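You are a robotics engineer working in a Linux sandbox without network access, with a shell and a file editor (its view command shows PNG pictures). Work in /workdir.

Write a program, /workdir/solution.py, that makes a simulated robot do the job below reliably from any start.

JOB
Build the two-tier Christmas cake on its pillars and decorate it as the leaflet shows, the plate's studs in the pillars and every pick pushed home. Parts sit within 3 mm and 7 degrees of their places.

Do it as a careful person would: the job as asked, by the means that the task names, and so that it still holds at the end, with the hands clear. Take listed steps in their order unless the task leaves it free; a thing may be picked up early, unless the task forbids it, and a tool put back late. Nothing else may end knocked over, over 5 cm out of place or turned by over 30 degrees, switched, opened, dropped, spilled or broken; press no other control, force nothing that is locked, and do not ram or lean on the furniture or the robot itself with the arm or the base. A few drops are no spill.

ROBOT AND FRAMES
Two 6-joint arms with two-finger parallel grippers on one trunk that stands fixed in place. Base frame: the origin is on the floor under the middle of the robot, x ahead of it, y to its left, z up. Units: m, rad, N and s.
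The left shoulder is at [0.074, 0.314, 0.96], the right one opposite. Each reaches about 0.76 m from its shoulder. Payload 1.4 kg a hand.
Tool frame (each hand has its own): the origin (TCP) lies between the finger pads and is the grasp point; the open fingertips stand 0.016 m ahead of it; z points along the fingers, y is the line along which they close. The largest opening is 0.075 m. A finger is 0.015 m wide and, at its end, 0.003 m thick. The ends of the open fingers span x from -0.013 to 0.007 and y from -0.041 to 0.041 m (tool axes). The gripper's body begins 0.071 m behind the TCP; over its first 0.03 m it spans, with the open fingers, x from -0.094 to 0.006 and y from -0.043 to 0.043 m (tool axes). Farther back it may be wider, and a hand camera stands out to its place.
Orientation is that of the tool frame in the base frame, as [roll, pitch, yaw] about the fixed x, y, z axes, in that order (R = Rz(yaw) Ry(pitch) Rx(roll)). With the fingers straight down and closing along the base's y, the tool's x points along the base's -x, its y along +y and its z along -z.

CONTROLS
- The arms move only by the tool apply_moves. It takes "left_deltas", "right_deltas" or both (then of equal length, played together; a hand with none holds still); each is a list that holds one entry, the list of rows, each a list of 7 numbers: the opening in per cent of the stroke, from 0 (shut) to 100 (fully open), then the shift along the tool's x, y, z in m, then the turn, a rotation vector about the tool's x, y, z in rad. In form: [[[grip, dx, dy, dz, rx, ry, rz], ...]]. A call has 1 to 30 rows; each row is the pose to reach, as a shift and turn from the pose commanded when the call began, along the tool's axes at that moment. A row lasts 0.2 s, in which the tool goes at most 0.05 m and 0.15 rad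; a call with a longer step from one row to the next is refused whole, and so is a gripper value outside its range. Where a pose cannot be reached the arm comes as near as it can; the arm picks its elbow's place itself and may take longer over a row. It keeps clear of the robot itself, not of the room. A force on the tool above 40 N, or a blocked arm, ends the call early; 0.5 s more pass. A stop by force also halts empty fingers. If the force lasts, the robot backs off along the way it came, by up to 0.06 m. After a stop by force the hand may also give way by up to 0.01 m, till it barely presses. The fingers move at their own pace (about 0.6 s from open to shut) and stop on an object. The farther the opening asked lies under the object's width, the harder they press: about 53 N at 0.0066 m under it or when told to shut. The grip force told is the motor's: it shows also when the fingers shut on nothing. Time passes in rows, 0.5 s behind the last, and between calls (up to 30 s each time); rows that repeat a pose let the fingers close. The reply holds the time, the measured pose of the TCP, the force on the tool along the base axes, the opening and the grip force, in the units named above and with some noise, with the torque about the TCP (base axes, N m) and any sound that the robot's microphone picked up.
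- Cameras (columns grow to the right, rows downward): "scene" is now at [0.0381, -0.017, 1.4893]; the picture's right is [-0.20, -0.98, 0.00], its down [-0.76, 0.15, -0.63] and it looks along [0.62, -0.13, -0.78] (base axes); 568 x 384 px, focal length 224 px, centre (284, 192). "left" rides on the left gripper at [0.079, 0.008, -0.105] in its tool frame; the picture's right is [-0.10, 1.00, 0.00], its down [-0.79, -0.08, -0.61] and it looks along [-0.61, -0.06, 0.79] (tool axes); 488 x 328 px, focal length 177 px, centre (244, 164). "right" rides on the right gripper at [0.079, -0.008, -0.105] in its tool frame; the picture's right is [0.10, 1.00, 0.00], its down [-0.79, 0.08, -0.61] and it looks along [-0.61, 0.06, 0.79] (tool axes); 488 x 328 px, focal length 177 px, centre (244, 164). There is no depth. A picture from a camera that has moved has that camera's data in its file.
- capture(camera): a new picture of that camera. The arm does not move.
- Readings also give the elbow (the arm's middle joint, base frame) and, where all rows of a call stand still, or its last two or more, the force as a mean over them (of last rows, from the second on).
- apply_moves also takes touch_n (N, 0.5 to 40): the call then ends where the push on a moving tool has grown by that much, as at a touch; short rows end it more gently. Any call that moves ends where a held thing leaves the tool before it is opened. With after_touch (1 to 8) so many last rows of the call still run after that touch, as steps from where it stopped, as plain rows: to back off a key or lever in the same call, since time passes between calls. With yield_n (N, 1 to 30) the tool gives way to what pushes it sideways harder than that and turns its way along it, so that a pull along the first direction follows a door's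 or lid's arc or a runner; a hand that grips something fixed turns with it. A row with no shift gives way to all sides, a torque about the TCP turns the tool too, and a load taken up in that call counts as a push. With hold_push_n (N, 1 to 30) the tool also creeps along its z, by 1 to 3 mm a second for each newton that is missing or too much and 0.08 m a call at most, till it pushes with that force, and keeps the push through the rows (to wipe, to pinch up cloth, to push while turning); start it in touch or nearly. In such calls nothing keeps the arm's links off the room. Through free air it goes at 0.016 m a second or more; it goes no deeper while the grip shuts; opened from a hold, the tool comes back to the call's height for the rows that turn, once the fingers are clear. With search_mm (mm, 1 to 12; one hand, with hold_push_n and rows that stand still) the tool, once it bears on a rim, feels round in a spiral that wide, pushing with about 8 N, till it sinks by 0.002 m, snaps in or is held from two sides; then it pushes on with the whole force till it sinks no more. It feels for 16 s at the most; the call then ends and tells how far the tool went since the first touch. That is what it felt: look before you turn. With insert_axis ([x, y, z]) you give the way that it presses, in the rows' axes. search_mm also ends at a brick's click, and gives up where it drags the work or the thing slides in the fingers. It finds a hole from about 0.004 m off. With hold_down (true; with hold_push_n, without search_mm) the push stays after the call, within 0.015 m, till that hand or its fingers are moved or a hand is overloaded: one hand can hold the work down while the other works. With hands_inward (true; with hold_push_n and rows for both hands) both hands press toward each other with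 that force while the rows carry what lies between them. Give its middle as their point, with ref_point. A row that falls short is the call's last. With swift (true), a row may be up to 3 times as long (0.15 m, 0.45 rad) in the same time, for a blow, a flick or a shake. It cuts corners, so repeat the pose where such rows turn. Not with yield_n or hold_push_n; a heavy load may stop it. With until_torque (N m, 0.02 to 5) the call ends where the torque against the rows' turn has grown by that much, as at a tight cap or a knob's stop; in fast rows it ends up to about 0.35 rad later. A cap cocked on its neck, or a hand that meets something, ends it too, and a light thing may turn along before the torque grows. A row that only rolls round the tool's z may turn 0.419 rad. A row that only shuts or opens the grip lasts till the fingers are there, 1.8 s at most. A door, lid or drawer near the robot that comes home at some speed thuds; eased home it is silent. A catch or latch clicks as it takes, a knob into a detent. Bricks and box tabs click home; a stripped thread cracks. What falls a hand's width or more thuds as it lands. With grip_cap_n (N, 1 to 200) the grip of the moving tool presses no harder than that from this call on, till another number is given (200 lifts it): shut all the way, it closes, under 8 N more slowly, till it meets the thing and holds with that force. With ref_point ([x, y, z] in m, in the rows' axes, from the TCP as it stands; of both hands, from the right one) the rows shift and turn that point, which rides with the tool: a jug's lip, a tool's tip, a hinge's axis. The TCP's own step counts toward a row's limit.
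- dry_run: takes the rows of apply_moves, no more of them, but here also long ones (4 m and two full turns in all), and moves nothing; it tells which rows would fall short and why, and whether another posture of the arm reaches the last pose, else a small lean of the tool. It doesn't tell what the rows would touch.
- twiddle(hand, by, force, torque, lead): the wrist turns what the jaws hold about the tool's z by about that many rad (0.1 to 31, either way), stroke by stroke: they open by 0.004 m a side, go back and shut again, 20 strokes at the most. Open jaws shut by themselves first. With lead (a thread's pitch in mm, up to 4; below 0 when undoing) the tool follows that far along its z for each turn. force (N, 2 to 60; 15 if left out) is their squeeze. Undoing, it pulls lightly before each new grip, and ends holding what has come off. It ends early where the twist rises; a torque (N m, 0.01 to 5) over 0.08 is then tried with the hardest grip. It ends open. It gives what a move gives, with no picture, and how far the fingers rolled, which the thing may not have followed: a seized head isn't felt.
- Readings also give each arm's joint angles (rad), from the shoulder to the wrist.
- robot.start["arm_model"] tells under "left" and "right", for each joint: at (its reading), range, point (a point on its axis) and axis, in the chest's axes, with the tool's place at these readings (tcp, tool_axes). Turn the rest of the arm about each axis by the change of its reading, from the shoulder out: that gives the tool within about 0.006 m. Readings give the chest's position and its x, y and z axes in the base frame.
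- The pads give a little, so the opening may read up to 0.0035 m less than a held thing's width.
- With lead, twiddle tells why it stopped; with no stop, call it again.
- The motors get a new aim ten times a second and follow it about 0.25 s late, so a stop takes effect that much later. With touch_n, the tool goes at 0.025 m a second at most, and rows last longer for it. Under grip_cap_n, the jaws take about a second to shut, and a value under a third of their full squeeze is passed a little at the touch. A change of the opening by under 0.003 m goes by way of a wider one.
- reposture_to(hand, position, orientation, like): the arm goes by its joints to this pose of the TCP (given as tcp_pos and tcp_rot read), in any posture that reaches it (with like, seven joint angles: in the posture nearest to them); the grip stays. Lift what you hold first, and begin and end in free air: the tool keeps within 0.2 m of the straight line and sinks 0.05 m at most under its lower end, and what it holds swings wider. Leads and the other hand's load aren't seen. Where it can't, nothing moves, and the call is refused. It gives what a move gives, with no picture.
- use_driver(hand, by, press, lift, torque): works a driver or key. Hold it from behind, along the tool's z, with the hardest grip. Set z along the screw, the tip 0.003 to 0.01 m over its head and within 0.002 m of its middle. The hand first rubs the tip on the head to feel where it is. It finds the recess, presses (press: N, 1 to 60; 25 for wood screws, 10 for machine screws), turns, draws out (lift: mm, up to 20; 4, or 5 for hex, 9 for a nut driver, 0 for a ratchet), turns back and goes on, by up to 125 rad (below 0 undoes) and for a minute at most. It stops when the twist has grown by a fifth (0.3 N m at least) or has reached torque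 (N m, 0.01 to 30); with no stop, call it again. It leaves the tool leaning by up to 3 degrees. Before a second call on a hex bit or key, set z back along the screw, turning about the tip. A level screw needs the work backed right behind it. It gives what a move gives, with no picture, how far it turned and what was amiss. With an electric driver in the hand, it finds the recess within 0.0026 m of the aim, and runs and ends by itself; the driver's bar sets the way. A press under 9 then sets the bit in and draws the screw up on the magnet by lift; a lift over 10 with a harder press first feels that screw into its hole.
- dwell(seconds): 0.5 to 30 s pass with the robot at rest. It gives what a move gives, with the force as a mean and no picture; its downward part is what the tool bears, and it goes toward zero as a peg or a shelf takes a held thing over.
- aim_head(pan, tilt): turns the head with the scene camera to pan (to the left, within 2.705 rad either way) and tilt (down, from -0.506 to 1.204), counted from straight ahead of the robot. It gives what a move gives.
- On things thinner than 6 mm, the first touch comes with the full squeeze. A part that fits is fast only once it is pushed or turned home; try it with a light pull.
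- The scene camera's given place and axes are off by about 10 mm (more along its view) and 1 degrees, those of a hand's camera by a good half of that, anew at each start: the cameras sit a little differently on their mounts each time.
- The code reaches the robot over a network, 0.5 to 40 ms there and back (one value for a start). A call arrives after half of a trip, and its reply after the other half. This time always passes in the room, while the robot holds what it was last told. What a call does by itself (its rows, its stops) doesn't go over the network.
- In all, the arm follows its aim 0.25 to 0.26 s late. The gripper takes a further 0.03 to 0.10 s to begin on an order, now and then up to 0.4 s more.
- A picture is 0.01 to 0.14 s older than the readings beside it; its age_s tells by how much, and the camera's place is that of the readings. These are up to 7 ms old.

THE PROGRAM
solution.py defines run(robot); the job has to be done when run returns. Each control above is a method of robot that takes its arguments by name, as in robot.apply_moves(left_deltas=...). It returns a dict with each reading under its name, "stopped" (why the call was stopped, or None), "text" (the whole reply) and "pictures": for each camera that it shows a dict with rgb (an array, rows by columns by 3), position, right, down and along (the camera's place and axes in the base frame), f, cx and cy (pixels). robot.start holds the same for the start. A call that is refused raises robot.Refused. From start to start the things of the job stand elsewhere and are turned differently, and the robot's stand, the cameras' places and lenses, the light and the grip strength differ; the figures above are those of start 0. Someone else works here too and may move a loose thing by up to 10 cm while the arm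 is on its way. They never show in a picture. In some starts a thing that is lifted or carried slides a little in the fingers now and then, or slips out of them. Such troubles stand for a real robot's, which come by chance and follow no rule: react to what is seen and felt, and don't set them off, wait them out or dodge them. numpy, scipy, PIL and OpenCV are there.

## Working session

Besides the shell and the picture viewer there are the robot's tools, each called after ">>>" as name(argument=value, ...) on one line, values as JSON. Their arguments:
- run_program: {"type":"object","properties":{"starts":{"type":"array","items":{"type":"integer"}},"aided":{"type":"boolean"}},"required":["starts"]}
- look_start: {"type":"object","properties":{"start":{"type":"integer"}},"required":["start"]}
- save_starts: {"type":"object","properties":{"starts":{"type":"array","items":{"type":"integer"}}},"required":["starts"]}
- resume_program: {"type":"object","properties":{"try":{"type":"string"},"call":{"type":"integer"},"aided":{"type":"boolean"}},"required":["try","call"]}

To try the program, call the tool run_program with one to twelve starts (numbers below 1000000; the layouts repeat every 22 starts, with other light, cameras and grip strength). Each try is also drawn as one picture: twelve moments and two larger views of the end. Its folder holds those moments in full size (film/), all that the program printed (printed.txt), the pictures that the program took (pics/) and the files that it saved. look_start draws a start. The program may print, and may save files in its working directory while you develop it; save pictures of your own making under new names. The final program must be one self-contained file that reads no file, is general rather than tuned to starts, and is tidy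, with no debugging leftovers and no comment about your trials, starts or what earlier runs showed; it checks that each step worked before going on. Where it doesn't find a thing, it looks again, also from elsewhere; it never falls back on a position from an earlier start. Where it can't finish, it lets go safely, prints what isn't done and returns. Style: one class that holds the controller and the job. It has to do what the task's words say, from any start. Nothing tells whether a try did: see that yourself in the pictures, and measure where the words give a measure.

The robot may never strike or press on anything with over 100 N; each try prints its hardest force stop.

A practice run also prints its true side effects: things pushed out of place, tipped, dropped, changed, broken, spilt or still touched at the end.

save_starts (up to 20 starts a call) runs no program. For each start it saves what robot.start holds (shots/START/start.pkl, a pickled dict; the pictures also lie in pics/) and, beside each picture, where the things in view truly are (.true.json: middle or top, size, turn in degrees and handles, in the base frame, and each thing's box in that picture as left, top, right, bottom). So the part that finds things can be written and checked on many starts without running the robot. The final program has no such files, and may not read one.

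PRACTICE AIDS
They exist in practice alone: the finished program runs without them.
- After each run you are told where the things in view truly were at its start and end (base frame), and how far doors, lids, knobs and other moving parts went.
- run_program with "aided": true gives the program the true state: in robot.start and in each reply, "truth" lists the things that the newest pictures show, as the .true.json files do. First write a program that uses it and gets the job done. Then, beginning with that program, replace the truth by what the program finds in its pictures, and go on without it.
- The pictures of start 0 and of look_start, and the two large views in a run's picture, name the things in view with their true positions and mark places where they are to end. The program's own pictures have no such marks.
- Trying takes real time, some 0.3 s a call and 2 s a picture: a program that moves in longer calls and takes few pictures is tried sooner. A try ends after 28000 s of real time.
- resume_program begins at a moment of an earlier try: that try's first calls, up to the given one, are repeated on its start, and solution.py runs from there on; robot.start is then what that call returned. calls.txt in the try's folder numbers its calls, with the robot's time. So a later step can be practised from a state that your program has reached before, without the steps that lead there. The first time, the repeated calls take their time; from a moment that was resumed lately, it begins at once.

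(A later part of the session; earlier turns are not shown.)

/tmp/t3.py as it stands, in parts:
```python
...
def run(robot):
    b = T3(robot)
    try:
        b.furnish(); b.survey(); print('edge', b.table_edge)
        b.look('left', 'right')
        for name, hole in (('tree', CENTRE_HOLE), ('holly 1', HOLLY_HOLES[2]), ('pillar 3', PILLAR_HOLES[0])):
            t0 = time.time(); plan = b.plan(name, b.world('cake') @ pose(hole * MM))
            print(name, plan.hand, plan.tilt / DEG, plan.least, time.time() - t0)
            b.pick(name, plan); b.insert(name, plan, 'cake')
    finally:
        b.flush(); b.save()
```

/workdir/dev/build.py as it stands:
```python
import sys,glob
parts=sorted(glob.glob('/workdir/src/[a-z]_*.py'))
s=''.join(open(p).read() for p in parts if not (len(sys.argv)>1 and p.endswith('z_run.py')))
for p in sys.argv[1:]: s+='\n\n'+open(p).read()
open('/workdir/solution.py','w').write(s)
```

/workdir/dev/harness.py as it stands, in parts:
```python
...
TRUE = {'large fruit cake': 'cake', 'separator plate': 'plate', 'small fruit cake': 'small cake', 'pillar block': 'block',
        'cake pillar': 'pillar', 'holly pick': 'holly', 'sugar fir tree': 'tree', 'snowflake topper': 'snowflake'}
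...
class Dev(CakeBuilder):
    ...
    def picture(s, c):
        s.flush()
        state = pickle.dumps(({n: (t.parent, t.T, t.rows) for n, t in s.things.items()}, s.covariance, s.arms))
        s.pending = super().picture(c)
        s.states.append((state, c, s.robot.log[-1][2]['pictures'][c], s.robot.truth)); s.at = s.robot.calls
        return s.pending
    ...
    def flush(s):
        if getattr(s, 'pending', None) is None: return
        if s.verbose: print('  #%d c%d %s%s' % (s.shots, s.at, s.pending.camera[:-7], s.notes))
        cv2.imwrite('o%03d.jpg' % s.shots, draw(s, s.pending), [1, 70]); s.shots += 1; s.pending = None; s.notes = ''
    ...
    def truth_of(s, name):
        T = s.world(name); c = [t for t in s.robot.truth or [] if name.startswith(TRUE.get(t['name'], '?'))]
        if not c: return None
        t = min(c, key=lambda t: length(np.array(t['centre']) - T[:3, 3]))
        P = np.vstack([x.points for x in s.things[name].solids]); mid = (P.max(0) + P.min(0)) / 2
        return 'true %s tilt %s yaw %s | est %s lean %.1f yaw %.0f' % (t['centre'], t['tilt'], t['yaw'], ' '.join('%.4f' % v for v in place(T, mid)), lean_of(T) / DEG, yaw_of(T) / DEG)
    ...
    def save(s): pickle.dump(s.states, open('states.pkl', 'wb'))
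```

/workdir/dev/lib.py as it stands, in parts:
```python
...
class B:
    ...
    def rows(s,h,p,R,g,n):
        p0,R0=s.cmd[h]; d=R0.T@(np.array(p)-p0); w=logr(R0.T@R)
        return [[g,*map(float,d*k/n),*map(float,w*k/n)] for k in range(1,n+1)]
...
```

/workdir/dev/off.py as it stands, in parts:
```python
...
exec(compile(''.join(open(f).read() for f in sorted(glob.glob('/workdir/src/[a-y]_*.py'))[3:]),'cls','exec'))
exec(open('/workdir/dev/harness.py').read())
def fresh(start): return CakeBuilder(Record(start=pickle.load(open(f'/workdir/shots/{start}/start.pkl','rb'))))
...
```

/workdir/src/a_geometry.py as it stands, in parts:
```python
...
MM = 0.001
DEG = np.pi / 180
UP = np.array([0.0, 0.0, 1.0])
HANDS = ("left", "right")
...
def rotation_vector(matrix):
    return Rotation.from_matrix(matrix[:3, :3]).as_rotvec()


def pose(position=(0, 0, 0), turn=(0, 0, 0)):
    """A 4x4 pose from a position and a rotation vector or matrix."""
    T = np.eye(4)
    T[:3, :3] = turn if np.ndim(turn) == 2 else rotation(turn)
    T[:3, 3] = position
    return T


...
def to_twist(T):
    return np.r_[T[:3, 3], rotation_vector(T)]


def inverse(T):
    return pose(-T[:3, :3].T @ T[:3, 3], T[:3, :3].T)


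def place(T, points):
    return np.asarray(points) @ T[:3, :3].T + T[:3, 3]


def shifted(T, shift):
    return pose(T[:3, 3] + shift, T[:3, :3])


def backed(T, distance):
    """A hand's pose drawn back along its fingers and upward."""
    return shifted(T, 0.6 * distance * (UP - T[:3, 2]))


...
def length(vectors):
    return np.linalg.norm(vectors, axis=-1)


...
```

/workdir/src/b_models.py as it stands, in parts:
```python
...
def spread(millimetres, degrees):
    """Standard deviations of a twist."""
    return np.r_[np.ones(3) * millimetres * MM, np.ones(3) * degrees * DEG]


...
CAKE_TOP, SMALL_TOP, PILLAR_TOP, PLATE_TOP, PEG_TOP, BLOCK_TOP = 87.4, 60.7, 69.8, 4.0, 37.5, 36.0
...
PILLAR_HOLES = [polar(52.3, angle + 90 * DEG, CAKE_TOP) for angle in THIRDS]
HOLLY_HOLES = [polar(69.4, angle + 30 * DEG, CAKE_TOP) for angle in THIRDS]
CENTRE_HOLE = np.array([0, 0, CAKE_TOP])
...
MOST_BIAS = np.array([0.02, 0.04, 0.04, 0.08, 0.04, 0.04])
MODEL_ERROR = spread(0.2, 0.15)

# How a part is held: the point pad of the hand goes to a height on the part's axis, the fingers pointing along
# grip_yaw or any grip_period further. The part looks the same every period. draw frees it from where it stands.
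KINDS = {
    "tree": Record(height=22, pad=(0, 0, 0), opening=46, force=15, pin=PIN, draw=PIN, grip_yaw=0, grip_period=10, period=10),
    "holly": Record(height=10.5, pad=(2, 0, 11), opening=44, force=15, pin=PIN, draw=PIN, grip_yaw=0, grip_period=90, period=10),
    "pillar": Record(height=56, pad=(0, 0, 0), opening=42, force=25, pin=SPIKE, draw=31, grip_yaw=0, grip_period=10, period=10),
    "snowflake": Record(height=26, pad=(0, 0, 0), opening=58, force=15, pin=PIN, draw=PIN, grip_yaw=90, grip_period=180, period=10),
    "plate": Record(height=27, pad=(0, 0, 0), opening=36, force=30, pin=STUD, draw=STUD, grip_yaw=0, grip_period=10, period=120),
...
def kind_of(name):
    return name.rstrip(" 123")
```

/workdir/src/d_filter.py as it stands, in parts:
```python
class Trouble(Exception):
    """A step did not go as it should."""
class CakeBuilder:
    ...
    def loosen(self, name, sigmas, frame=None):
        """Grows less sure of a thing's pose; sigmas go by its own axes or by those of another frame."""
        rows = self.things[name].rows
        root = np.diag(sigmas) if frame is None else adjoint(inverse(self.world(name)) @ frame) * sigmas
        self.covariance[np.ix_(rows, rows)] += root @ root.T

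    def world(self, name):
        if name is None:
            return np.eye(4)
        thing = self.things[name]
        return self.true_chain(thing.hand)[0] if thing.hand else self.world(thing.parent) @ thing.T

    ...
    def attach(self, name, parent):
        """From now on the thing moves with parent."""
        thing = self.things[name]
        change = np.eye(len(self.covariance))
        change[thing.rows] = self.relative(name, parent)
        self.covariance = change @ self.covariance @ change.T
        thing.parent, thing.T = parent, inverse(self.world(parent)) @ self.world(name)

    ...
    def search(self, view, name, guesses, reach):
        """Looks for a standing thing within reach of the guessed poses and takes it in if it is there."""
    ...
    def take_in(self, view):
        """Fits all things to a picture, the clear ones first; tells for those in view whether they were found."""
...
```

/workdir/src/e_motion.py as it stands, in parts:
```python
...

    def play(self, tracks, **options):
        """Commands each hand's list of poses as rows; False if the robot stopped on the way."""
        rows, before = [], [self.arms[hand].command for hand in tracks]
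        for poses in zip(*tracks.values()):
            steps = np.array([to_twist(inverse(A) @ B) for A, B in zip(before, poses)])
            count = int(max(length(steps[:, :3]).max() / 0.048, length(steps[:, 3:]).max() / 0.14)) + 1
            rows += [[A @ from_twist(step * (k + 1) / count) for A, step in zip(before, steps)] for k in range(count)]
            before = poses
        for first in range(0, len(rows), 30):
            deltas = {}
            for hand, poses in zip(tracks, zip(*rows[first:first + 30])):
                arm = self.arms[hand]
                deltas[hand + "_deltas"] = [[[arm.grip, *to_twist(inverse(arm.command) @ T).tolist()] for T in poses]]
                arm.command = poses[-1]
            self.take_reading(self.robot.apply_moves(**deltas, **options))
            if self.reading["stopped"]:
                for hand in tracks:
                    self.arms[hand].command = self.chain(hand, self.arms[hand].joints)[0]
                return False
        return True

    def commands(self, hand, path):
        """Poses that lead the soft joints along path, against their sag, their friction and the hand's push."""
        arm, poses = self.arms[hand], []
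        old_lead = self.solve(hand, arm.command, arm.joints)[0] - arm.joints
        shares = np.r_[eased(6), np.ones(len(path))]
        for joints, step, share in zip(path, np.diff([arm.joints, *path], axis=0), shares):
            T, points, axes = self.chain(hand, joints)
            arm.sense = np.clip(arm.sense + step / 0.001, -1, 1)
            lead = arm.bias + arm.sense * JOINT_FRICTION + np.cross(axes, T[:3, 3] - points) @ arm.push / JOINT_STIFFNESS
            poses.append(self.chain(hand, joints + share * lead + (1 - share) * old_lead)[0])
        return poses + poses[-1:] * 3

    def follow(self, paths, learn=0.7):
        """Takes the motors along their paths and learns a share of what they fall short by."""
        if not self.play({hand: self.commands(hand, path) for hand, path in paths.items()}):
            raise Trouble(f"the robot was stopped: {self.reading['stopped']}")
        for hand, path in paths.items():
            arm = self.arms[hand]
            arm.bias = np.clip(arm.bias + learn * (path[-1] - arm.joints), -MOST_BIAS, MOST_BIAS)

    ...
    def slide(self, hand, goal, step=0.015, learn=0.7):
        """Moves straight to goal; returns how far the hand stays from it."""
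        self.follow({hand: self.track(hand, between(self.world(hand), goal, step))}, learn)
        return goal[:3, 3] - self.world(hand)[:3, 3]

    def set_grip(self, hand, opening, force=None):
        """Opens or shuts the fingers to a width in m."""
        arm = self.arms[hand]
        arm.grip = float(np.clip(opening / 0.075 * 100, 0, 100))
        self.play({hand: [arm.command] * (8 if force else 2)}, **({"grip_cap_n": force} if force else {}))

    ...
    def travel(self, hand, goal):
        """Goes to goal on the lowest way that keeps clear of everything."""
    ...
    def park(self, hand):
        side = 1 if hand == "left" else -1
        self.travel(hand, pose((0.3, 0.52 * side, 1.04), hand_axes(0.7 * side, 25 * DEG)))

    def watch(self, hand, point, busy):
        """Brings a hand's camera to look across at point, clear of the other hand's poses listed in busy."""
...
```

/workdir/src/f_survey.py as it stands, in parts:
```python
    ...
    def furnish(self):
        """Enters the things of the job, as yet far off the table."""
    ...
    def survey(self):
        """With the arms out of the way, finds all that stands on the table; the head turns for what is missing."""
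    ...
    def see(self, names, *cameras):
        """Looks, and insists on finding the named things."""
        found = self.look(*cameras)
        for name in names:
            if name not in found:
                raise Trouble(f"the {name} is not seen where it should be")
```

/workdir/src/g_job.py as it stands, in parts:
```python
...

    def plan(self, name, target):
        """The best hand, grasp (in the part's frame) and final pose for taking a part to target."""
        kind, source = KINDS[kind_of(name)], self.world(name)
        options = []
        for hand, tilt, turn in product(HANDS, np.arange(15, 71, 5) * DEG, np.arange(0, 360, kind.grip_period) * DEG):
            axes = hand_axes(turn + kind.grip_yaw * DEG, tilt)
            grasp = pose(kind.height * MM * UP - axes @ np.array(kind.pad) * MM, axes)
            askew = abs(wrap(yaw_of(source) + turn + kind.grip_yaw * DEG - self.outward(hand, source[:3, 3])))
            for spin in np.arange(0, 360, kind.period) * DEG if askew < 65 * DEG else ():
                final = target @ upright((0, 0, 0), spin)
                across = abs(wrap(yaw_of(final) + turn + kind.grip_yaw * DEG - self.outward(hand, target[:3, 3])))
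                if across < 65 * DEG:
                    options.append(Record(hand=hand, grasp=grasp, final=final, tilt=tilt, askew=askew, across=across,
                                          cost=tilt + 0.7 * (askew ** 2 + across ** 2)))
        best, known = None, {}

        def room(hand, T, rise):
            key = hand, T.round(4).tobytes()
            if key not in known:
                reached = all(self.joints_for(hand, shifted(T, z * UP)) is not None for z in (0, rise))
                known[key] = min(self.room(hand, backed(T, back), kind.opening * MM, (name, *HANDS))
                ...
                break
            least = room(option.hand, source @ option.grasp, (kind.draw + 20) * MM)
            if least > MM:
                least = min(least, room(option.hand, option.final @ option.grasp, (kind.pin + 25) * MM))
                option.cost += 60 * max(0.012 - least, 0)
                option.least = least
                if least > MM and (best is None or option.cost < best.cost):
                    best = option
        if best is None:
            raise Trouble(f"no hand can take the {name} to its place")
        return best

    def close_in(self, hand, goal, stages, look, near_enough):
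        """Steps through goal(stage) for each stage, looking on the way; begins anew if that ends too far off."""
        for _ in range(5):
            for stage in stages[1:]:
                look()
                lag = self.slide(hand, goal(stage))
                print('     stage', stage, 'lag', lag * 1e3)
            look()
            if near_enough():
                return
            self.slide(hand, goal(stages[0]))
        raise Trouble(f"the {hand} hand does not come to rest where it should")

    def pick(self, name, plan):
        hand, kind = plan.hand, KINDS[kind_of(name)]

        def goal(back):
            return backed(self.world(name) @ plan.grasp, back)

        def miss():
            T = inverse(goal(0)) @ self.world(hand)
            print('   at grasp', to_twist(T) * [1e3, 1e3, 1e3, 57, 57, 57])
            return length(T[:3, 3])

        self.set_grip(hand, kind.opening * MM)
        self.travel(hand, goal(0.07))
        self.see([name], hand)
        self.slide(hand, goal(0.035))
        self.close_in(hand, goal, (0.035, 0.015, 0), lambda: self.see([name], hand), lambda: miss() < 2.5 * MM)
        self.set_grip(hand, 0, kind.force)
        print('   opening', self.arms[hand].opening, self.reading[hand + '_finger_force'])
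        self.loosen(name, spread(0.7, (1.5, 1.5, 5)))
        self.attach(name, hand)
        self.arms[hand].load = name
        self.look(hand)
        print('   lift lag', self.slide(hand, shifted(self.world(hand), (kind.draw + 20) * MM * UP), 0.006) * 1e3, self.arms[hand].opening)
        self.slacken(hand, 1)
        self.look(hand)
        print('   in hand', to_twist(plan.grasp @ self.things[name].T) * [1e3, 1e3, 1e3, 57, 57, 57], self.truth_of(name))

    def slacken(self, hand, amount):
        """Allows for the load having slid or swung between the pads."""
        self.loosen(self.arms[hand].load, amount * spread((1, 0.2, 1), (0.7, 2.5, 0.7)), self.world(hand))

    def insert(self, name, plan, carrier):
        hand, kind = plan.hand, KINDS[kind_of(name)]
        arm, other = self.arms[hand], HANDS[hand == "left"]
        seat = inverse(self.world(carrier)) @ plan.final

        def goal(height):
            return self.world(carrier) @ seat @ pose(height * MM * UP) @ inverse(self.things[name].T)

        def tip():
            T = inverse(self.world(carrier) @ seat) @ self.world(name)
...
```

```bash
cd /workdir && python3 - <<'EOF'
p='src/e_motion.py'; s=open(p).read()
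s=s.replace('''    def set_grip(self''','''    def creep(self, hand, goal, step=1.5 * MM, way=-UP, most=7 * MM):
        """Goes along way to goal's position in steps that each correct the last; False if held back by over most."""
        arm, end = self.arms[hand], goal[:3, 3]
        aim, first = self.world(hand)[:3, 3], arm.command[:3, 3] - self.world(hand)[:3, 3]
        aim = end - way * (way @ (end - aim))
        for next_aim in np.linspace(aim, end, int(length(end - aim) / step) + 2)[1:]:
            self.command({hand: [shifted(arm.command, next_aim - aim + 0.5 * (aim - self.world(hand)[:3, 3]))]})
            aim = next_aim
            if way @ (arm.command[:3, 3] - self.world(hand)[:3, 3] - first) > most:
                return False
        return True

    def set_grip(self''')
s=s.replace('''        if not self.play({hand: self.commands(hand, path) for hand, path in paths.items()}):
            raise Trouble(f"the robot was stopped: {self.reading['stopped']}")
''','''        self.command({hand: self.commands(hand, path) for hand, path in paths.items()})
''')
s=s.replace('''    def play(self, tracks, **options):
        """Commands each hand's list of poses as rows; False if the robot stopped on the way."""''','''    def command(self, tracks, **options):
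        """Sends each hand's list of poses as rows."""''')
s=s.replace('''                return False
        return True

    def commands''','''                raise Trouble(f"the robot was stopped: {self.reading['stopped']}")

    def commands''').replace('self.commands(','self.leading(').replace('def commands(','def leading(').replace('self.play(','self.command(')
open(p,'w').write(s)

p='src/g_job.py'; s=open(p).read()
s=s.replace('''def plan(self, name, target):
        """The best hand, grasp (in the part's frame) and final pose for taking a part to target."""
        kind, source = KINDS[kind_of(name)], self.world(name)''','''def plan(self, name, carrier, seat):
        """The best hand, grasp (in the part's frame) and turn of the seat for taking a part to a seat on carrier."""
        kind, source, target = KINDS[kind_of(name)], self.world(name), self.world(carrier) @ seat''')
s=s.replace("final=final, tilt=tilt,","final=final, carrier=carrier, seat=inverse(self.world(carrier)) @ final, tilt=tilt,")
s=s[:s.index('    def close_in')]+'''    def pick(self, name, plan):
        hand, kind = plan.hand, KINDS[kind_of(name)]

        def goal(back):
            return backed(self.world(name) @ plan.grasp, back)

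        self.set_grip(hand, kind.opening * MM)
        self.travel(hand, goal(0.07))
        for back in (0.035, 0.015):
            self.see([name], hand)
            self.slide(hand, goal(back))
        way = (goal(0) - goal(1))[:3, 3]
        self.see([name], hand)
        if not self.creep(hand, goal(0), 2.5 * MM, way / length(way)):
            raise Trouble(f"the fingers do not get round the {name}")
        self.see([name], hand)
        print('   at grasp', to_twist(inverse(goal(0)) @ self.world(hand)) * [1e3, 1e3, 1e3, 57, 57, 57])
        self.set_grip(hand, 0, kind.force)
        print('   opening', self.arms[hand].opening, self.reading[hand + '_finger_force'])
        self.loosen(name, spread(0.7, (1.5, 1.5, 5)))
        self.attach(name, hand)
        self.arms[hand].load = name
        self.look(hand)
        print('   lift lag', self.slide(hand, shifted(self.world(hand), (kind.draw + 20) * MM * UP), 0.006) * 1e3, self.arms[hand].opening)
        self.slacken(hand, 1)
        self.look(hand)
        print('   in hand', to_twist(plan.grasp @ self.things[name].T) * [1e3, 1e3, 1e3, 57, 57, 57], self.truth_of(name))

    def slacken(self, hand, amount):
        """Allows for the load having slid or swung between the pads."""
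        self.loosen(self.arms[hand].load, amount * spread((1, 0.2, 1), (0.7, 2.5, 0.7)), self.world(hand))

    def insert(self, name, plan):
        hand, kind, carrier = plan.hand, KINDS[kind_of(name)], plan.carrier
        arm, other = self.arms[hand], HANDS[hand == "left"]

        def goal(height):
            return self.world(carrier) @ plan.seat @ pose(height * MM * UP) @ inverse(self.things[name].T)

        def aim(height):
            """The hand as it is turned now, placed so that the tip of the pin is at height over the hole."""
            tip = place(self.world(name), -kind.pin * MM * UP)
            return shifted(self.world(hand), place(self.world(carrier) @ plan.seat, height * MM * UP) - tip)

        def tip():
            T = inverse(self.world(carrier) @ plan.seat) @ self.world(name)
            print('   tip', place(T, -kind.pin * MM * UP) * 1e3, 'seat', T[:3, 3] * 1e3, 'lean', rotation_vector(T) / DEG, self.reading[hand + '_force'], self.truth_of(name))
            return place(T, -kind.pin * MM * UP)

        def look():
            self.slacken(hand, 0.3)
            self.see([name, carrier], hand, other)

        self.watch(other, place(self.world(carrier) @ plan.seat, 0.02 * UP), [goal(0), goal(kind.pin + 25)])
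        self.look(other)
        self.travel(hand, goal(kind.pin + 25))
        self.slacken(hand, 1)
        for _ in range(4):
            look()
            self.slide(hand, goal(kind.pin + 12))
            look()
            self.creep(hand, aim(5))
            look()
            tip()
            self.creep(hand, aim(-7))
            look()
            if tip()[2] < -4 * MM:
                break
            self.slide(hand, goal(kind.pin + 25))
        else:
            raise Trouble(f"the {name} does not find its hole")
        print('   in', self.creep(hand, aim(2 - kind.pin), 4 * MM))
        look()
        tip()
        self.push_home(hand, name, goal, look, tip)
        self.attach(name, carrier)
        arm.load = None
        self.set_grip(hand, kind.opening * MM)
        self.slide(hand, backed(self.world(hand), 0.04))
        self.loosen(name, spread(0.7, 1.5))
        self.look(hand, other)
        tip()

    def push_home(self, hand, name, goal, look, tip):
        arm = self.arms[hand]
        arm.push = -6 * UP
        print('   push lag', self.slide(hand, goal(-1), 0.005, 0) * 1e3)
        look()
        tip()
        arm.push = np.zeros(3)
        self.slide(hand, self.world(hand), 0.005, 0)
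'''
open(p,'w').write(s)
EOF
sed -i "s/b.plan(name, b.world('cake') @ pose(hole \* MM))/b.plan(name, 'cake', pose(hole * MM))/; s/b.insert(name, plan, 'cake')/b.insert(name, plan)/; s/b = T3(robot)/b = T3(robot); b.verbose = False/" /tmp/t3.py; python3 dev/build.py dev/harness.py /tmp/t3.py
```

```text
(no output)
```

>>> run_program(starts=[5], aided=true)

```text
start 5: the program crashed; ended at 115 s after 87 calls; force stops 0; side effects: tc lower broken; tc fir is still touched; picture: runs/027_start5/film.png
truly, at the start (base frame, m): large fruit cake middle [0.564, -0.054, 0.783], turned -108.0 degrees; cake pillar middle [0.577, 0.324, 0.817], turned -85.0 degrees; holly pick middle [0.431, 0.306, 0.773], turned -85.0 degrees; cake pillar middle [0.582, 0.264, 0.817], turned -85.0 degrees; holly pick middle [0.435, 0.248, 0.773], turned -45.0 degrees; cake pillar middle [0.587, 0.204, 0.817], turned -85.0 degrees; holly pick middle [0.438, 0.189, 0.773], turned -5.0 degrees; sugar fir tree middle [0.498, 0.287, 0.792], turned -85.0 degrees; separator plate middle [0.463, -0.41, 0.763], turned -98.0 degrees; small fruit cake middle [0.627, -0.3, 0.77], turned -74.0 degrees; snowflake topper middle [0.504, 0.217, 0.789], turned -85.0 degrees; pillar block middle [0.512, 0.258, 0.758], turned -85.0 degrees
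truly, at the end (base frame, m): large fruit cake middle [0.561, -0.052, 0.78], turned -108.0 degrees; cake pillar middle [0.587, 0.204, 0.817], turned -85.0 degrees; holly pick middle [0.438, 0.189, 0.773], turned -5.0 degrees; sugar fir tree middle [0.561, -0.052, 0.846], turned -128.0 degrees; separator plate middle [0.463, -0.41, 0.763], turned -98.0 degrees; small fruit cake middle [0.627, -0.3, 0.77], turned -74.0 degrees; two-tier fruitcake leaflet middle [0.872, -0.15, 0.873], turned -76.0 degrees; pillar block middle [0.512, 0.258, 0.758], turned -85.0 degrees
ilt 0 yaw -121.0 | est 0.5680 -0.0536 0.8467 lean 0.5 yaw -117
   PUSH 3 [-0.6 0.3 2.3] [-1.5, 0.8, 4.0] true [0.564, -0.054, 0.84] tilt 0 yaw -122.0 | est 0.5685 -0.0536 0.8400 lean 0.5 yaw -117
     rest [2.3, -2.0, 3.9] true [0.563, -0.054, 0.843] tilt 0 yaw -122.0 | est 0.5689 -0.0536 0.8442 lean 0.5 yaw -118
     PULL [-1.0 0.3 -0.3] [-1.8, 0.5, -0.2] true [0.563, -0.054, 0.85] tilt 0 yaw -122.0 | est 0.5690 -0.0536 0.8516 lean 0.2 yaw -118
   PUSH 6 [0.1 -0.5 5.4] [3.6, -2.2, 0.6] true [0.563, -0.053, 0.837] tilt 0 yaw -123.0 | est 0.5679 -0.0525 0.8369 lean 0.4 yaw -118
     rest [0.0, 1.6, -0.6] true [0.564, -0.054, 0.843] tilt 0 yaw -123.0 | est 0.5689 -0.0545 0.8440 lean 0.2 yaw -118
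     PULL [-1.0 -0.0 1.9] [3.2, -1.8, -1.4] true [0.563, -0.053, 0.847] tilt 0 yaw -123.0 | est 0.5691 -0.0530 0.8495 lean 0.3 yaw -118
   PUSH 10 [1.4 -1.8 11.4] [1.1, -1.4, 6.5] true [0.562, -0.053, 0.834] tilt 2 yaw -126.0 | est 0.5668 -0.0510 0.8309 lean 0.8 yaw -118
     rest [-1.7, 1.9, 0.9] true [0.563, -0.053, 0.842] tilt 0 yaw -127.0 | est 0.5685 -0.0547 0.8440 lean 0.1 yaw -118
     PULL [-0.6 -0.0 1.8] [5.5, -3.1, -0.6] true [0.562, -0.053, 0.847] tilt 0 yaw -127.0 | est 0.5689 -0.0528 0.8496 lean 0.1 yaw -118
   PUSH 16 [4.5 -2.9 21.0] [1.0, -1.8, 11.0] true [0.561, -0.051, 0.827] tilt 1 yaw -128.0 | est 0.5637 -0.0498 0.8214 lean 1.4 yaw -118
     rest [-0.6, 0.5, -1.8] true [0.561, -0.052, 0.841] tilt 1 yaw -128.0 | est 0.5683 -0.0519 0.8418 lean 0.1 yaw -118
     PULL [0.6 0.1 4.3] [1.5, -0.7, -1.1] true [0.561, -0.052, 0.846] tilt 1 yaw -128.0 | est 0.5677 -0.0529 0.8471 lean 0.2 yaw -118
Traceback (most recent call last):
  File "solution.py", line 1217, in run
    b.pick(name, plan); b.insert(name, plan)
                        ~~~~~~~~^^^^^^^^^^^^
  File "solution.py", line 1103, in insert
    self.push_home(hand, name, goal, look, tip)
    ~~~~~~~~~~~~~~^^^^^^^^^^^^^^^^^^^^^^^^^^^^^
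  File "solution.py", line 1207, in push_home
    look()
    ~~~~^^
  File "solution.py", line 1080, in look
    self.see([name, carrier], hand, other)
    ~~~~~~~~^^^^^^^^^^^^^^^^^^^^^^^^^^^^^^
  File "solution.py", line 987, in see
    raise Trouble(f"the {name} is not seen where it should be")
<run_path>.Trouble: the cake is not seen where it should be
```

```bash
cd /workdir && cut -c1-190 runs/027_start5/printed.txt | head -64
```

```text
edge 0.34800000000000014
tree left 40.0 0.005231449958947337 2.444486379623413
   at grasp [0.8 0.6 -1.4 0.2 0.3 0.5]
   opening 0.027 14.2
   lift lag [0.9 0.7 1.6] 0.027
   in hand [0.1 -0.8 -1.3 -0.3 -0.1 2.3] true [0.497, 0.286, 0.83] tilt 0 yaw -85.0 | est 0.5010 0.2846 0.8299 lean 0.7 yaw -83
   tip [1.6 -0.2 3.1] seat [1.5 -0.1 23.1] lean [-0.4 -0.1 0.5] [0.7, 0.2, 0.9] true [0.562, -0.055, 0.865] tilt 0 yaw -121.0 | est 0.5669 -0.0549 0.8665 lean 0.4 yaw -117
   tip [0.1 -0.2 -8.5] seat [0.1 -0.1 11.5] lean [-0.2 -0.2 0.7] [1.6, -0.1, 0.8] true [0.563, -0.054, 0.854] tilt 0 yaw -121.0 | est 0.5678 -0.0534 0.8548 lean 0.3 yaw -117
   in True
   tip [0.4 0.4 -16.7] seat [0.3 0.3 3.3] lean [0.2 -0.3 0.7] [0.6, 0.5, 0.4] true [0.564, -0.054, 0.846] tilt 0 yaw -121.0 | est 0.5680 -0.0536 0.8467 lean 0.5 yaw -117
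   PUSH 3 [-0.6 0.3 2.3] [-1.5, 0.8, 4.0] true [0.564, -0.054, 0.84] tilt 0 yaw -122.0 | est 0.5685 -0.0536 0.8400 lean 0.5 yaw -117
     rest [2.3, -2.0, 3.9] true [0.563, -0.054, 0.843] tilt 0 yaw -122.0 | est 0.5689 -0.0536 0.8442 lean 0.5 yaw -118
     PULL [-1.0 0.3 -0.3] [-1.8, 0.5, -0.2] true [0.563, -0.054, 0.85] tilt 0 yaw -122.0 | est 0.5690 -0.0536 0.8516 lean 0.2 yaw -118
   PUSH 6 [0.1 -0.5 5.4] [3.6, -2.2, 0.6] true [0.563, -0.053, 0.837] tilt 0 yaw -123.0 | est 0.5679 -0.0525 0.8369 lean 0.4 yaw -118
     rest [0.0, 1.6, -0.6] true [0.564, -0.054, 0.843] tilt 0 yaw -123.0 | est 0.5689 -0.0545 0.8440 lean 0.2 yaw -118
     PULL [-1.0 -0.0 1.9] [3.2, -1.8, -1.4] true [0.563, -0.053, 0.847] tilt 0 yaw -123.0 | est 0.5691 -0.0530 0.8495 lean 0.3 yaw -118
   PUSH 10 [1.4 -1.8 11.4] [1.1, -1.4, 6.5] true [0.562, -0.053, 0.834] tilt 2 yaw -126.0 | est 0.5668 -0.0510 0.8309 lean 0.8 yaw -118
     rest [-1.7, 1.9, 0.9] true [0.563, -0.053, 0.842] tilt 0 yaw -127.0 | est 0.5685 -0.0547 0.8440 lean 0.1 yaw -118
     PULL [-0.6 -0.0 1.8] [5.5, -3.1, -0.6] true [0.562, -0.053, 0.847] tilt 0 yaw -127.0 | est 0.5689 -0.0528 0.8496 lean 0.1 yaw -118
   PUSH 16 [4.5 -2.9 21.0] [1.0, -1.8, 11.0] true [0.561, -0.051, 0.827] tilt 1 yaw -128.0 | est 0.5637 -0.0498 0.8214 lean 1.4 yaw -118
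     rest [-0.6, 0.5, -1.8] true [0.561, -0.052, 0.841] tilt 1 yaw -128.0 | est 0.5683 -0.0519 0.8418 lean 0.1 yaw -118
     PULL [0.6 0.1 4.3] [1.5, -0.7, -1.1] true [0.561, -0.052, 0.846] tilt 1 yaw -128.0 | est 0.5677 -0.0529 0.8471 lean 0.2 yaw -118
Traceback (most recent call last):
  File "solution.py", line 1217, in run
    b.pick(name, plan); b.insert(name, plan)
                        ~~~~~~~~^^^^^^^^^^^^
  File "solution.py", line 1103, in insert
    self.push_home(hand, name, goal, look, tip)
    ~~~~~~~~~~~~~~^^^^^^^^^^^^^^^^^^^^^^^^^^^^^
  File "solution.py", line 1207, in push_home
    look()
    ~~~~^^
  File "solution.py", line 1080, in look
    self.see([name, carrier], hand, other)
    ~~~~~~~~^^^^^^^^^^^^^^^^^^^^^^^^^^^^^^
  File "solution.py", line 987, in see
    raise Trouble(f"the {name} is not seen where it should be")
<run_path>.Trouble: the cake is not seen where it should be
```

```bash
cd /workdir && cat > /tmp/t3.py <<'EOF'
class T3(Dev):
    def push_home(s, hand, name, goal, look, tip):
        arm = s.arms[hand]
        def z():
            s.robot.capture(camera='right' if hand == 'left' else 'left'); t = {t['name']: t for t in s.robot.truth}
            c = t['large fruit cake']; p = min((x for x in s.robot.truth if name.startswith(TRUE.get(x['name'], '?'))), key=lambda x: length(np.array(x['centre']) - s.world(name)[:3, 3]))
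            return 'part %s cake %s %s tilt %s | hand over seat %.1f' % (p['foot_top_z'], c['centre'], c['foot_top_z'], c['tilt'], (s.world(hand) - goal(0))[2, 3] * 1e3), s.reading[hand + '_force']
        for d in (1, 3, 5):
            s.creep(hand, goal(-d), most=.02); print('   PUSH', d, *z())
            for up in (0, 4, 8, 14):
                s.creep(hand, goal(up), 2 * MM, UP, .012); print('      pull', up, *z())
            s.creep(hand, goal(3), 3 * MM)
        s.creep(hand, goal(-3)); s.creep(hand, goal(0), way=UP)
def run(robot):
    b = T3(robot); b.verbose = False
    try:
        b.furnish(); b.survey(); print('edge', b.table_edge)
        b.look('left', 'right')
        for name, hole in (('tree', CENTRE_HOLE), ('holly 1', HOLLY_HOLES[2]), ('pillar 3', PILLAR_HOLES[0])):
            t0 = time.time(); plan = b.plan(name, 'cake', pose(hole * MM))
            print(name, plan.hand, plan.tilt / DEG, plan.least, time.time() - t0)
            b.pick(name, plan); b.insert(name, plan)
    finally:
        b.flush(); b.save()
EOF
python3 dev/build.py dev/harness.py /tmp/t3.py
```

```text
(no output)
```

>>> run_program(starts=[5], aided=true)

```text
start 5: the program ran to its end; ended at 411 s after 481 calls; force stops 0; side effects: none; picture: runs/028_start5/film.png
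truly, at the start (base frame, m): large fruit cake middle [0.564, -0.054, 0.783], turned -108.0 degrees; cake pillar middle [0.577, 0.324, 0.817], turned -85.0 degrees; holly pick middle [0.431, 0.306, 0.773], turned -85.0 degrees; cake pillar middle [0.582, 0.264, 0.817], turned -85.0 degrees; holly pick middle [0.435, 0.248, 0.773], turned -45.0 degrees; cake pillar middle [0.587, 0.204, 0.817], turned -85.0 degrees; holly pick middle [0.438, 0.189, 0.773], turned -5.0 degrees; sugar fir tree middle [0.498, 0.287, 0.792], turned -85.0 degrees; separator plate middle [0.463, -0.41, 0.763], turned -98.0 degrees; small fruit cake middle [0.627, -0.3, 0.77], turned -74.0 degrees; snowflake topper middle [0.504, 0.217, 0.789], turned -85.0 degrees; pillar block middle [0.512, 0.258, 0.758], turned -85.0 degrees
truly, at the end (base frame, m): large fruit cake middle [0.564, -0.054, 0.783], turned -108.0 degrees; cake pillar middle [0.577, 0.324, 0.817], turned -85.0 degrees; holly pick middle [0.581, -0.122, 0.824], turned -107.0 degrees; cake pillar middle [0.582, 0.264, 0.817], turned -85.0 degrees; holly pick middle [0.435, 0.248, 0.773], turned -45.0 degrees; cake pillar middle [0.553, -0.003, 0.825], turned -114.0 degrees; holly pick middle [0.438, 0.189, 0.773], turned -5.0 degrees; sugar fir tree middle [0.564, -0.053, 0.843], turned -130.0 degrees; separator plate middle [0.463, -0.41, 0.763], turned -98.0 degrees; small fruit cake middle [0.627, -0.3, 0.77], turned -74.0 degrees; snowflake topper middle [0.504, 0.217, 0.789], turned -85.0 degrees; pillar block middle [0.512, 0.258, 0.758], turned -85.0 degrees; two-tier fruitcake leaflet middle [0.872, -0.15, 0.873], turned -76.0 degrees
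 2.2] seat [1.3 -0.8 77.2] lean [-0.6 -0.0 -0.2] [4.1, -2.6, 0.1] true [0.551, -0.004, 0.901] tilt 1 yaw -115.0 | est 0.5578 -0.0061 0.9018 lean 0.6 yaw -108
   tip [0.1 0.2 -8.2] seat [-0.1 0.6 66.8] lean [-0.3 -0.1 -0.1] [4.8, -2.5, 0.6] true [0.552, -0.003, 0.891] tilt 0 yaw -115.0 | est 0.5596 -0.0054 0.8914 lean 0.3 yaw -108
   in False
   tip [0.5 0.8 -64.4] seat [0.2 0.7 10.6] lean [0.1 -0.2 0.2] [0.0, 0.5, 0.0] true [0.553, -0.003, 0.835] tilt 0 yaw -115.0 | est 0.5598 -0.0059 0.8352 lean 0.3 yaw -108
   PUSH 1 part [0.752, 0.896] cake [0.564, -0.054, 0.783] [0.74, 0.827] tilt 0 | hand over seat 0.8 [1.4, -0.7, 5.5]
      pull 0 part [0.752, 0.896] cake [0.564, -0.054, 0.783] [0.739, 0.827] tilt 0 | hand over seat -0.1 [1.6, -1.6, 4.7]
      pull 4 part [0.753, 0.897] cake [0.564, -0.054, 0.783] [0.74, 0.827] tilt 0 | hand over seat 1.9 [3.7, -3.2, 0.2]
      pull 8 part [0.758, 0.902] cake [0.564, -0.054, 0.783] [0.74, 0.827] tilt 0 | hand over seat 7.7 [1.6, -1.1, -1.4]
      pull 14 part [0.764, 0.908] cake [0.564, -0.054, 0.783] [0.74, 0.827] tilt 0 | hand over seat 13.8 [0.6, -0.7, -2.1]
   PUSH 3 part [0.752, 0.896] cake [0.564, -0.054, 0.783] [0.74, 0.827] tilt 0 | hand over seat -0.5 [0.0, -0.3, 3.4]
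      pull 0 part [0.752, 0.896] cake [0.564, -0.054, 0.783] [0.74, 0.827] tilt 0 | hand over seat -0.5 [-2.0, 1.2, 3.4]
      pull 4 part [0.752, 0.896] cake [0.564, -0.054, 0.783] [0.739, 0.827] tilt 0 | hand over seat 0.5 [2.5, -1.0, 0.9]
      pull 8 part [0.756, 0.901] cake [0.564, -0.054, 0.783] [0.74, 0.827] tilt 0 | hand over seat 6.4 [1.4, -1.0, -3.2]
      pull 14 part [0.765, 0.909] cake [0.564, -0.054, 0.783] [0.74, 0.827] tilt 0 | hand over seat 14.4 [2.2, -2.3, -0.6]
   PUSH 5 part [0.752, 0.896] cake [0.564, -0.054, 0.783] [0.739, 0.827] tilt 0 | hand over seat -1.8 [-1.2, 1.7, 10.4]
      pull 0 part [0.752, 0.897] cake [0.564, -0.054, 0.783] [0.74, 0.827] tilt 0 | hand over seat -0.9 [0.8, 0.6, 8.1]
      pull 4 part [0.752, 0.896] cake [0.564, -0.054, 0.783] [0.739, 0.827] tilt 0 | hand over seat 0.5 [3.0, -1.0, 0.6]
      pull 8 part [0.756, 0.901] cake [0.564, -0.054, 0.783] [0.74, 0.827] tilt 0 | hand over seat 6.4 [2.2, -0.7, -3.6]
      pull 14 part [0.764, 0.909] cake [0.564, -0.054, 0.783] [0.74, 0.827] tilt 0 | hand over seat 14.1 [2.1, -1.1, -3.3]
   tip [1.3 1.2 -74.5] seat [1.0 1.3 0.5] lean [-0.0 -0.2 0.2] [1.4, -0.9, -0.7] true [0.553, -0.003, 0.825] tilt 0 yaw -114.0 | est 0.5601 -0.0070 0.8251 lean 0.3 yaw -108
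```

```bash
cd /workdir && cut -c1-190 runs/028_start5/printed.txt | head -64
```

```text
edge 0.34000000000000014
tree left 40.0 0.005223462722093876 2.135796546936035
   at grasp [1.8 0.5 -1.2 -0.2 0.3 0.1]
   opening 0.0281 9.4
   lift lag [0.5 0.5 1.4] 0.0281
   in hand [0.4 0.5 -0.6 -0.0 -0.3 3.1] true [0.497, 0.287, 0.829] tilt 0 yaw -85.0 | est 0.5004 0.2836 0.8299 lean 0.7 yaw -82
   tip [1.2 -1.5 1.1] seat [1.2 -1.5 21.1] lean [-0.1 -0.0 0.5] [3.6, -1.9, 0.2] true [0.562, -0.054, 0.864] tilt 0 yaw -123.0 | est 0.5652 -0.0544 0.8644 lean 0.1 yaw -117
   tip [1.1 0.9 -2.4] seat [1.1 0.8 17.6] lean [0.4 0.0 0.6] [-1.5, 1.3, 0.7] true [0.563, -0.055, 0.86] tilt 0 yaw -123.0 | est 0.5673 -0.0551 0.8609 lean 0.5 yaw -117
   tip [0.1 1.9 7.9] seat [0.0 1.7 27.9] lean [0.7 -0.2 -0.1] [0.3, -0.3, -0.1] true [0.565, -0.054, 0.871] tilt 0 yaw -124.0 | est 0.5689 -0.0541 0.8712 lean 0.7 yaw -118
   tip [-0.2 0.1 -9.9] seat [-0.3 -0.2 10.1] lean [0.9 -0.3 -0.1] [4.0, -3.8, -0.3] true [0.563, -0.053, 0.853] tilt 1 yaw -124.0 | est 0.5675 -0.0526 0.8534 lean 1.0 yaw -118
   in True
   tip [-0.0 0.1 -15.9] seat [-0.1 -0.2 4.1] lean [1.0 -0.3 -0.3] [2.1, -0.9, -0.1] true [0.563, -0.053, 0.847] tilt 1 yaw -124.0 | est 0.5674 -0.0525 0.8474 lean 1.1 yaw -118
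   PUSH 1 part [0.807, 0.88] cake [0.564, -0.054, 0.783] [0.74, 0.827] tilt 0 | hand over seat 0.3 [-2.8, 1.4, 1.1]
      pull 0 part [0.807, 0.88] cake [0.564, -0.054, 0.783] [0.74, 0.827] tilt 0 | hand over seat 0.4 [-3.4, 1.2, 1.9]
      pull 4 part [0.809, 0.881] cake [0.564, -0.054, 0.783] [0.74, 0.827] tilt 0 | hand over seat 2.5 [-4.1, 2.6, -0.9]
      pull 8 part [0.811, 0.883] cake [0.564, -0.054, 0.783] [0.74, 0.827] tilt 0 | hand over seat 5.4 [2.5, -2.2, -0.2]
      pull 14 part [0.818, 0.891] cake [0.564, -0.054, 0.783] [0.74, 0.827] tilt 0 | hand over seat 14.7 [0.2, -1.8, -1.8]
   PUSH 3 part [0.804, 0.876] cake [0.564, -0.054, 0.782] [0.739, 0.826] tilt 0 | hand over seat -1.9 [2.1, -0.7, 0.3]
      pull 0 part [0.805, 0.877] cake [0.564, -0.054, 0.782] [0.739, 0.826] tilt 0 | hand over seat -1.6 [-1.6, 0.7, 0.5]
      pull 4 part [0.806, 0.878] cake [0.564, -0.054, 0.783] [0.739, 0.826] tilt 0 | hand over seat 1.2 [3.8, -2.0, 1.8]
      pull 8 part [0.812, 0.884] cake [0.564, -0.054, 0.783] [0.74, 0.827] tilt 0 | hand over seat 7.8 [1.3, -0.6, -2.5]
      pull 14 part [0.818, 0.89] cake [0.564, -0.054, 0.783] [0.74, 0.827] tilt 0 | hand over seat 13.9 [1.1, -1.0, -2.0]
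   PUSH 5 part [0.804, 0.876] cake [0.564, -0.054, 0.782] [0.738, 0.825] tilt 0 | hand over seat -2.9 [-0.5, -0.5, 2.1]
      pull 0 part [0.804, 0.876] cake [0.564, -0.054, 0.782] [0.739, 0.826] tilt 0 | hand over seat -1.6 [0.6, 0.1, 3.4]
      pull 4 part [0.806, 0.879] cake [0.564, -0.054, 0.783] [0.74, 0.827] tilt 0 | hand over seat 1.2 [-0.4, 0.3, -0.1]
      pull 8 part [0.811, 0.883] cake [0.564, -0.054, 0.783] [0.74, 0.827] tilt 0 | hand over seat 7.2 [2.3, -2.0, -1.5]
      pull 14 part [0.815, 0.891] cake [0.564, -0.054, 0.783] [0.74, 0.827] tilt 0 | hand over seat 13.6 [-1.2, -0.6, -0.9]
   tip [-0.1 0.7 -19.8] seat [-0.2 0.4 0.2] lean [0.8 -0.2 -0.4] [2.6, -2.0, 0.2] true [0.563, -0.053, 0.843] tilt 0 yaw -130.0 | est 0.5681 -0.0527 0.8436 lean 0.9 yaw -118
holly 1 left 55.0 0.0035609151575935194 0.9579923152923584
   at grasp [-2.0 -0.0 -0.8 -0.0 0.0 -0.3]
   opening 0.0186 13.6
   lift lag [1.3 -0.5 0.1] 0.0186
   in hand [-0.1 -1.9 -1.8 -2.1 1.7 0.1] true [0.429, 0.306, 0.814] tilt 1 yaw -85.0 | est 0.4340 0.3055 0.8149 lean 1.8 yaw -85
   tip [-0.4 0.8 11.8] seat [-0.4 0.8 31.8] lean [0.0 0.2 -0.1] [-0.1, 0.3, 1.6] true [0.583, -0.122, 0.856] tilt 3 yaw -108.0 | est 0.5878 -0.1237 0.8561 lean 0.1 yaw -108
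   tip [0.0 -0.6 -9.4] seat [0.2 -0.6 10.6] lean [0.0 0.5 0.4] [-2.5, 0.9, 0.8] true [0.581, -0.122, 0.835] tilt 3 yaw -108.0 | est 0.5863 -0.1236 0.8349 lean 0.4 yaw -107
   in True
   tip [-0.0 -0.4 -16.6] seat [0.1 -0.4 3.4] lean [0.1 0.5 0.5] [-1.1, 0.6, 2.1] true [0.581, -0.122, 0.828] tilt 2 yaw -108.0 | est 0.5865 -0.1234 0.8277 lean 0.4 yaw -107
   PUSH 1 part [0.806, 0.841] cake [0.564, -0.054, 0.783] [0.739, 0.827] tilt 0 | hand over seat -0.6 [-1.5, 1.7, 1.8]
      pull 0 part [0.806, 0.841] cake [0.564, -0.054, 0.783] [0.739, 0.827] tilt 0 | hand over seat -0.1 [-1.7, 0.9, 1.9]
      pull 4 part [0.806, 0.841] cake [0.564, -0.054, 0.783] [0.74, 0.827] tilt 0 | hand over seat 1.5 [0.6, -1.1, -0.6]
      pull 8 part [0.813, 0.848] cake [0.564, -0.054, 0.783] [0.74, 0.827] tilt 0 | hand over seat 9.3 [5.0, -4.8, -1.9]
      pull 14 part [0.817, 0.852] cake [0.564, -0.054, 0.783] [0.74, 0.827] tilt 0 | hand over seat 13.6 [2.4, -0.7, -1.7]
   PUSH 3 part [0.804, 0.839] cake [0.564, -0.054, 0.782] [0.739, 0.826] tilt 0 | hand over seat -1.7 [-1.0, 0.7, 2.5]
      pull 0 part [0.804, 0.838] cake [0.564, -0.054, 0.782] [0.738, 0.825] tilt 0 | hand over seat -1.5 [-3.3, 2.5, 0.2]
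      pull 4 part [0.806, 0.84] cake [0.564, -0.054, 0.783] [0.739, 0.826] tilt 0 | hand over seat 1.3 [1.1, -1.1, -0.4]
      pull 8 part [0.812, 0.846] cake [0.564, -0.054, 0.783] [0.74, 0.827] tilt 0 | hand over seat 7.8 [4.1, -3.7, -1.4]
      pull 14 part [0.816, 0.851] cake [0.564, -0.054, 0.783] [0.74, 0.827] tilt 0 | hand over seat 13.2 [1.5, -0.7, -3.2]
   PUSH 5 part [0.801, 0.836] cake [0.564, -0.054, 0.781] [0.737, 0.824] tilt 0 | hand over seat -4.7 [-1.9, 2.1, 2.8]
      pull 0 part [0.801, 0.836] cake [0.564, -0.054, 0.781] [0.737, 0.824] tilt 0 | hand over seat -3.0 [3.1, -2.5, 0.8]
      pull 4 part [0.807, 0.841] cake [0.564, -0.054, 0.783] [0.74, 0.827] tilt 0 | hand over seat 3.0 [1.8, -1.3, -1.3]
      pull 8 part [0.813, 0.848] cake [0.564, -0.054, 0.783] [0.74, 0.827] tilt 0 | hand over seat 9.9 [5.9, -5.1, -0.5]
      pull 14 part [0.816, 0.85] cake [0.564, -0.054, 0.783] [0.74, 0.827] tilt 0 | hand over seat 12.6 [4.4, -2.4, -1.3]
   tip [0.1 1.2 -20.0] seat [-0.0 0.9 -0.0] lean [0.9 -0.2 0.3] [3.3, -2.2, -0.2] true [0.582, -0.123, 0.824] tilt 0 yaw -108.0 | est 0.5877 -0.1235 0.8244 lean 1.0 yaw -108
pillar 3 left 40.0 0.014968454826482049 0.6713306903839111
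   at grasp [0.7 -0.2 -0.1 0.3 -0.1 0.1]
   opening 0.0201 20.7
   lift lag [1.0 -0.3 5.2] 0.0201
   in hand [-0.2 -0.1 0.1 0.0 0.3 5.7] true [0.586, 0.204, 0.863] tilt 1 yaw -85.0 | est 0.5929 0.2029 0.8627 lean 0.5 yaw -79
   tip [1.3 -1.6 2.2] seat [1.3 -0.8 77.2] lean [-0.6 -0.0 -0.2] [4.1, -2.6, 0.1] true [0.551, -0.004, 0.901] tilt 1 yaw -115.0 | est 0.5578 -0.0061 0.9018 lean 0.6 yaw -108
   tip [0.1 0.2 -8.2] seat [-0.1 0.6 66.8] lean [-0.3 -0.1 -0.1] [4.8, -2.5, 0.6] true [0.552, -0.003, 0.891] tilt 0 yaw -115.0 | est 0.5596 -0.0054 0.8914 lean 0.3 yaw -108
   in False
   tip [0.5 0.8 -64.4] seat [0.2 0.7 10.6] lean [0.1 -0.2 0.2] [0.0, 0.5, 0.0] true [0.553, -0.003, 0.835] tilt 0 yaw -115.0 | est 0.5598 -0.0059 0.8352 lean 0.3 yaw -108
   PUSH 1 part [0.752, 0.896] cake [0.564, -0.054, 0.783] [0.74, 0.827] tilt 0 | hand over seat 0.8 [1.4, -0.7, 5.5]
      pull 0 part [0.752, 0.896] cake [0.564, -0.054, 0.783] [0.739, 0.827] tilt 0 | hand over seat -0.1 [1.6, -1.6, 4.7]
```

```bash
cd /workdir && python3 - <<'EOF'
p='src/g_job.py'; s=open(p).read()
old=s[s.index('        def look():\n'):]
new='''        def look():
            self.slacken(hand, 0.3)
            self.see([name, carrier], hand, other)

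        self.watch(other, place(self.world(carrier) @ plan.seat, 0.02 * UP), [goal(0), goal(kind.pin + 25)])
        self.look(other)
        self.travel(hand, goal(kind.pin + 25))
        self.slacken(hand, 1)
        for _ in range(4):
            look()
            self.slide(hand, goal(kind.pin + 14))
            look()
            self.creep(hand, aim(6))
            look()
            tip()
            self.creep(hand, aim(-5), most=0.012)
            self.loosen(carrier, YIELDING)
            look()
            x, y, z = tip()
            if z < -2.5 * MM or np.hypot(x, y) < 1.3 * MM:
                break
            self.slide(hand, goal(kind.pin + 25))
            self.loosen(carrier, YIELDING)
        else:
            raise Trouble(f"the {name} does not find its hole")
        for _ in range(4):
            print('   in', self.creep(hand, aim(-kind.pin - 1), 3 * MM, most=0.014))
            self.loosen(carrier, YIELDING)
            look()
            if tip()[2] < (0.8 - kind.pin) * MM:
                break
        self.attach(name, carrier)
        arm.load = None
        self.set_grip(hand, kind.opening * MM)
        self.slide(hand, backed(self.world(hand), 0.04))
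        self.loosen(name, spread(0.7, 1.5))
        self.loosen(carrier, YIELDING)
        self.look(hand, other)
        tip()

    def fit_part(self, kind, carrier, seats):
        """Puts one of the loose parts of a kind into the seat that is hardest to get at."""
        names = [name for name, thing in self.things.items() if kind_of(name) == kind and thing.parent != carrier]
        plans = []
        for seat in seats:
            options = [(self.plan(name, carrier, seat), name) for name in names]
            options = [option for option in options if option[0]]
            if not options:
                raise Trouble(f"no hand can take a {kind} to its place")
            plans.append(min(options, key=lambda option: option[0].cost))
        index = np.argmax([length((self.world(carrier) @ plan.seat)[:3, 3] - self.arms[plan.hand].points[0]) for plan, _ in plans])
        plan, name = plans[index]
        print(name, plan.hand, 'tilt %.0f askew %.0f across %.0f room %.1f' % (plan.tilt / DEG, plan.askew / DEG, plan.across / DEG, plan.least * 1e3), self.reading['time'])
        other = HANDS[plan.hand == "left"]
        if self.world(name)[1, 3] * self.arms[other].points[0, 1] > 0:
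            self.park(other)
        self.pick(name, plan)
        self.insert(name, plan)
        del seats[index]
'''
s=s.replace(old,new)
s=s.replace('''        if best is None:
            raise Trouble(f"no hand can take the {name} to its place")
''','')
open(p,'w').write(s)
p='src/b_models.py'; s=open(p).read()
s=s.replace('''MODEL_ERROR = spread(0.2, 0.15)
''','''MODEL_ERROR = spread(0.2, 0.15)
YIELDING = spread((0.3, 0.3, 2), 0.1)  # a cake gives way by about a millimetre for each newton
''')
open(p,'w').write(s)
EOF
cat > /tmp/t5.py <<'EOF'
def run(robot):
    b = Dev(robot); b.verbose = False
    try:
        b.furnish(); b.survey(); print('edge', b.table_edge)
        for kind, holes in (('tree', [CENTRE_HOLE]), ('holly', HOLLY_HOLES), ('pillar', PILLAR_HOLES), ('plate', [(CAKE_TOP + PILLAR_TOP) * UP])):
            seats = [pose(h * MM) for h in holes]
            if kind == 'plate':
                b.watch('right', b.world('plate')[:3, 3], []); v = b.picture('right'); b.take_in(v)
                print('plate search', b.search(v, 'plate', [b.world('plate')], .01), b.truth_of('plate'))
            while seats: b.fit_part(kind, 'cake', seats)
    finally:
        b.flush(); b.save()
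EOF
python3 - <<'EOF'
p='/workdir/dev/harness.py'; s=open(p).read()
s=s.replace("        if s.verbose: print('  #%d c%d %s%s' % (s.shots, s.at, s.pending.camera[:-7], s.notes))","        open('fits.txt', 'a').write('#%d c%d %s%s\\n' % (s.shots, s.at, s.pending.camera[:-7], s.notes))\n        if s.verbose: print('  #%d' % s.shots, end='')")
open(p,'w').write(s)
EOF
sed -i 's/; b.verbose = False//' /tmp/t5.py; python3 dev/build.py dev/harness.py /tmp/t5.py
```

```text
(no output)
```

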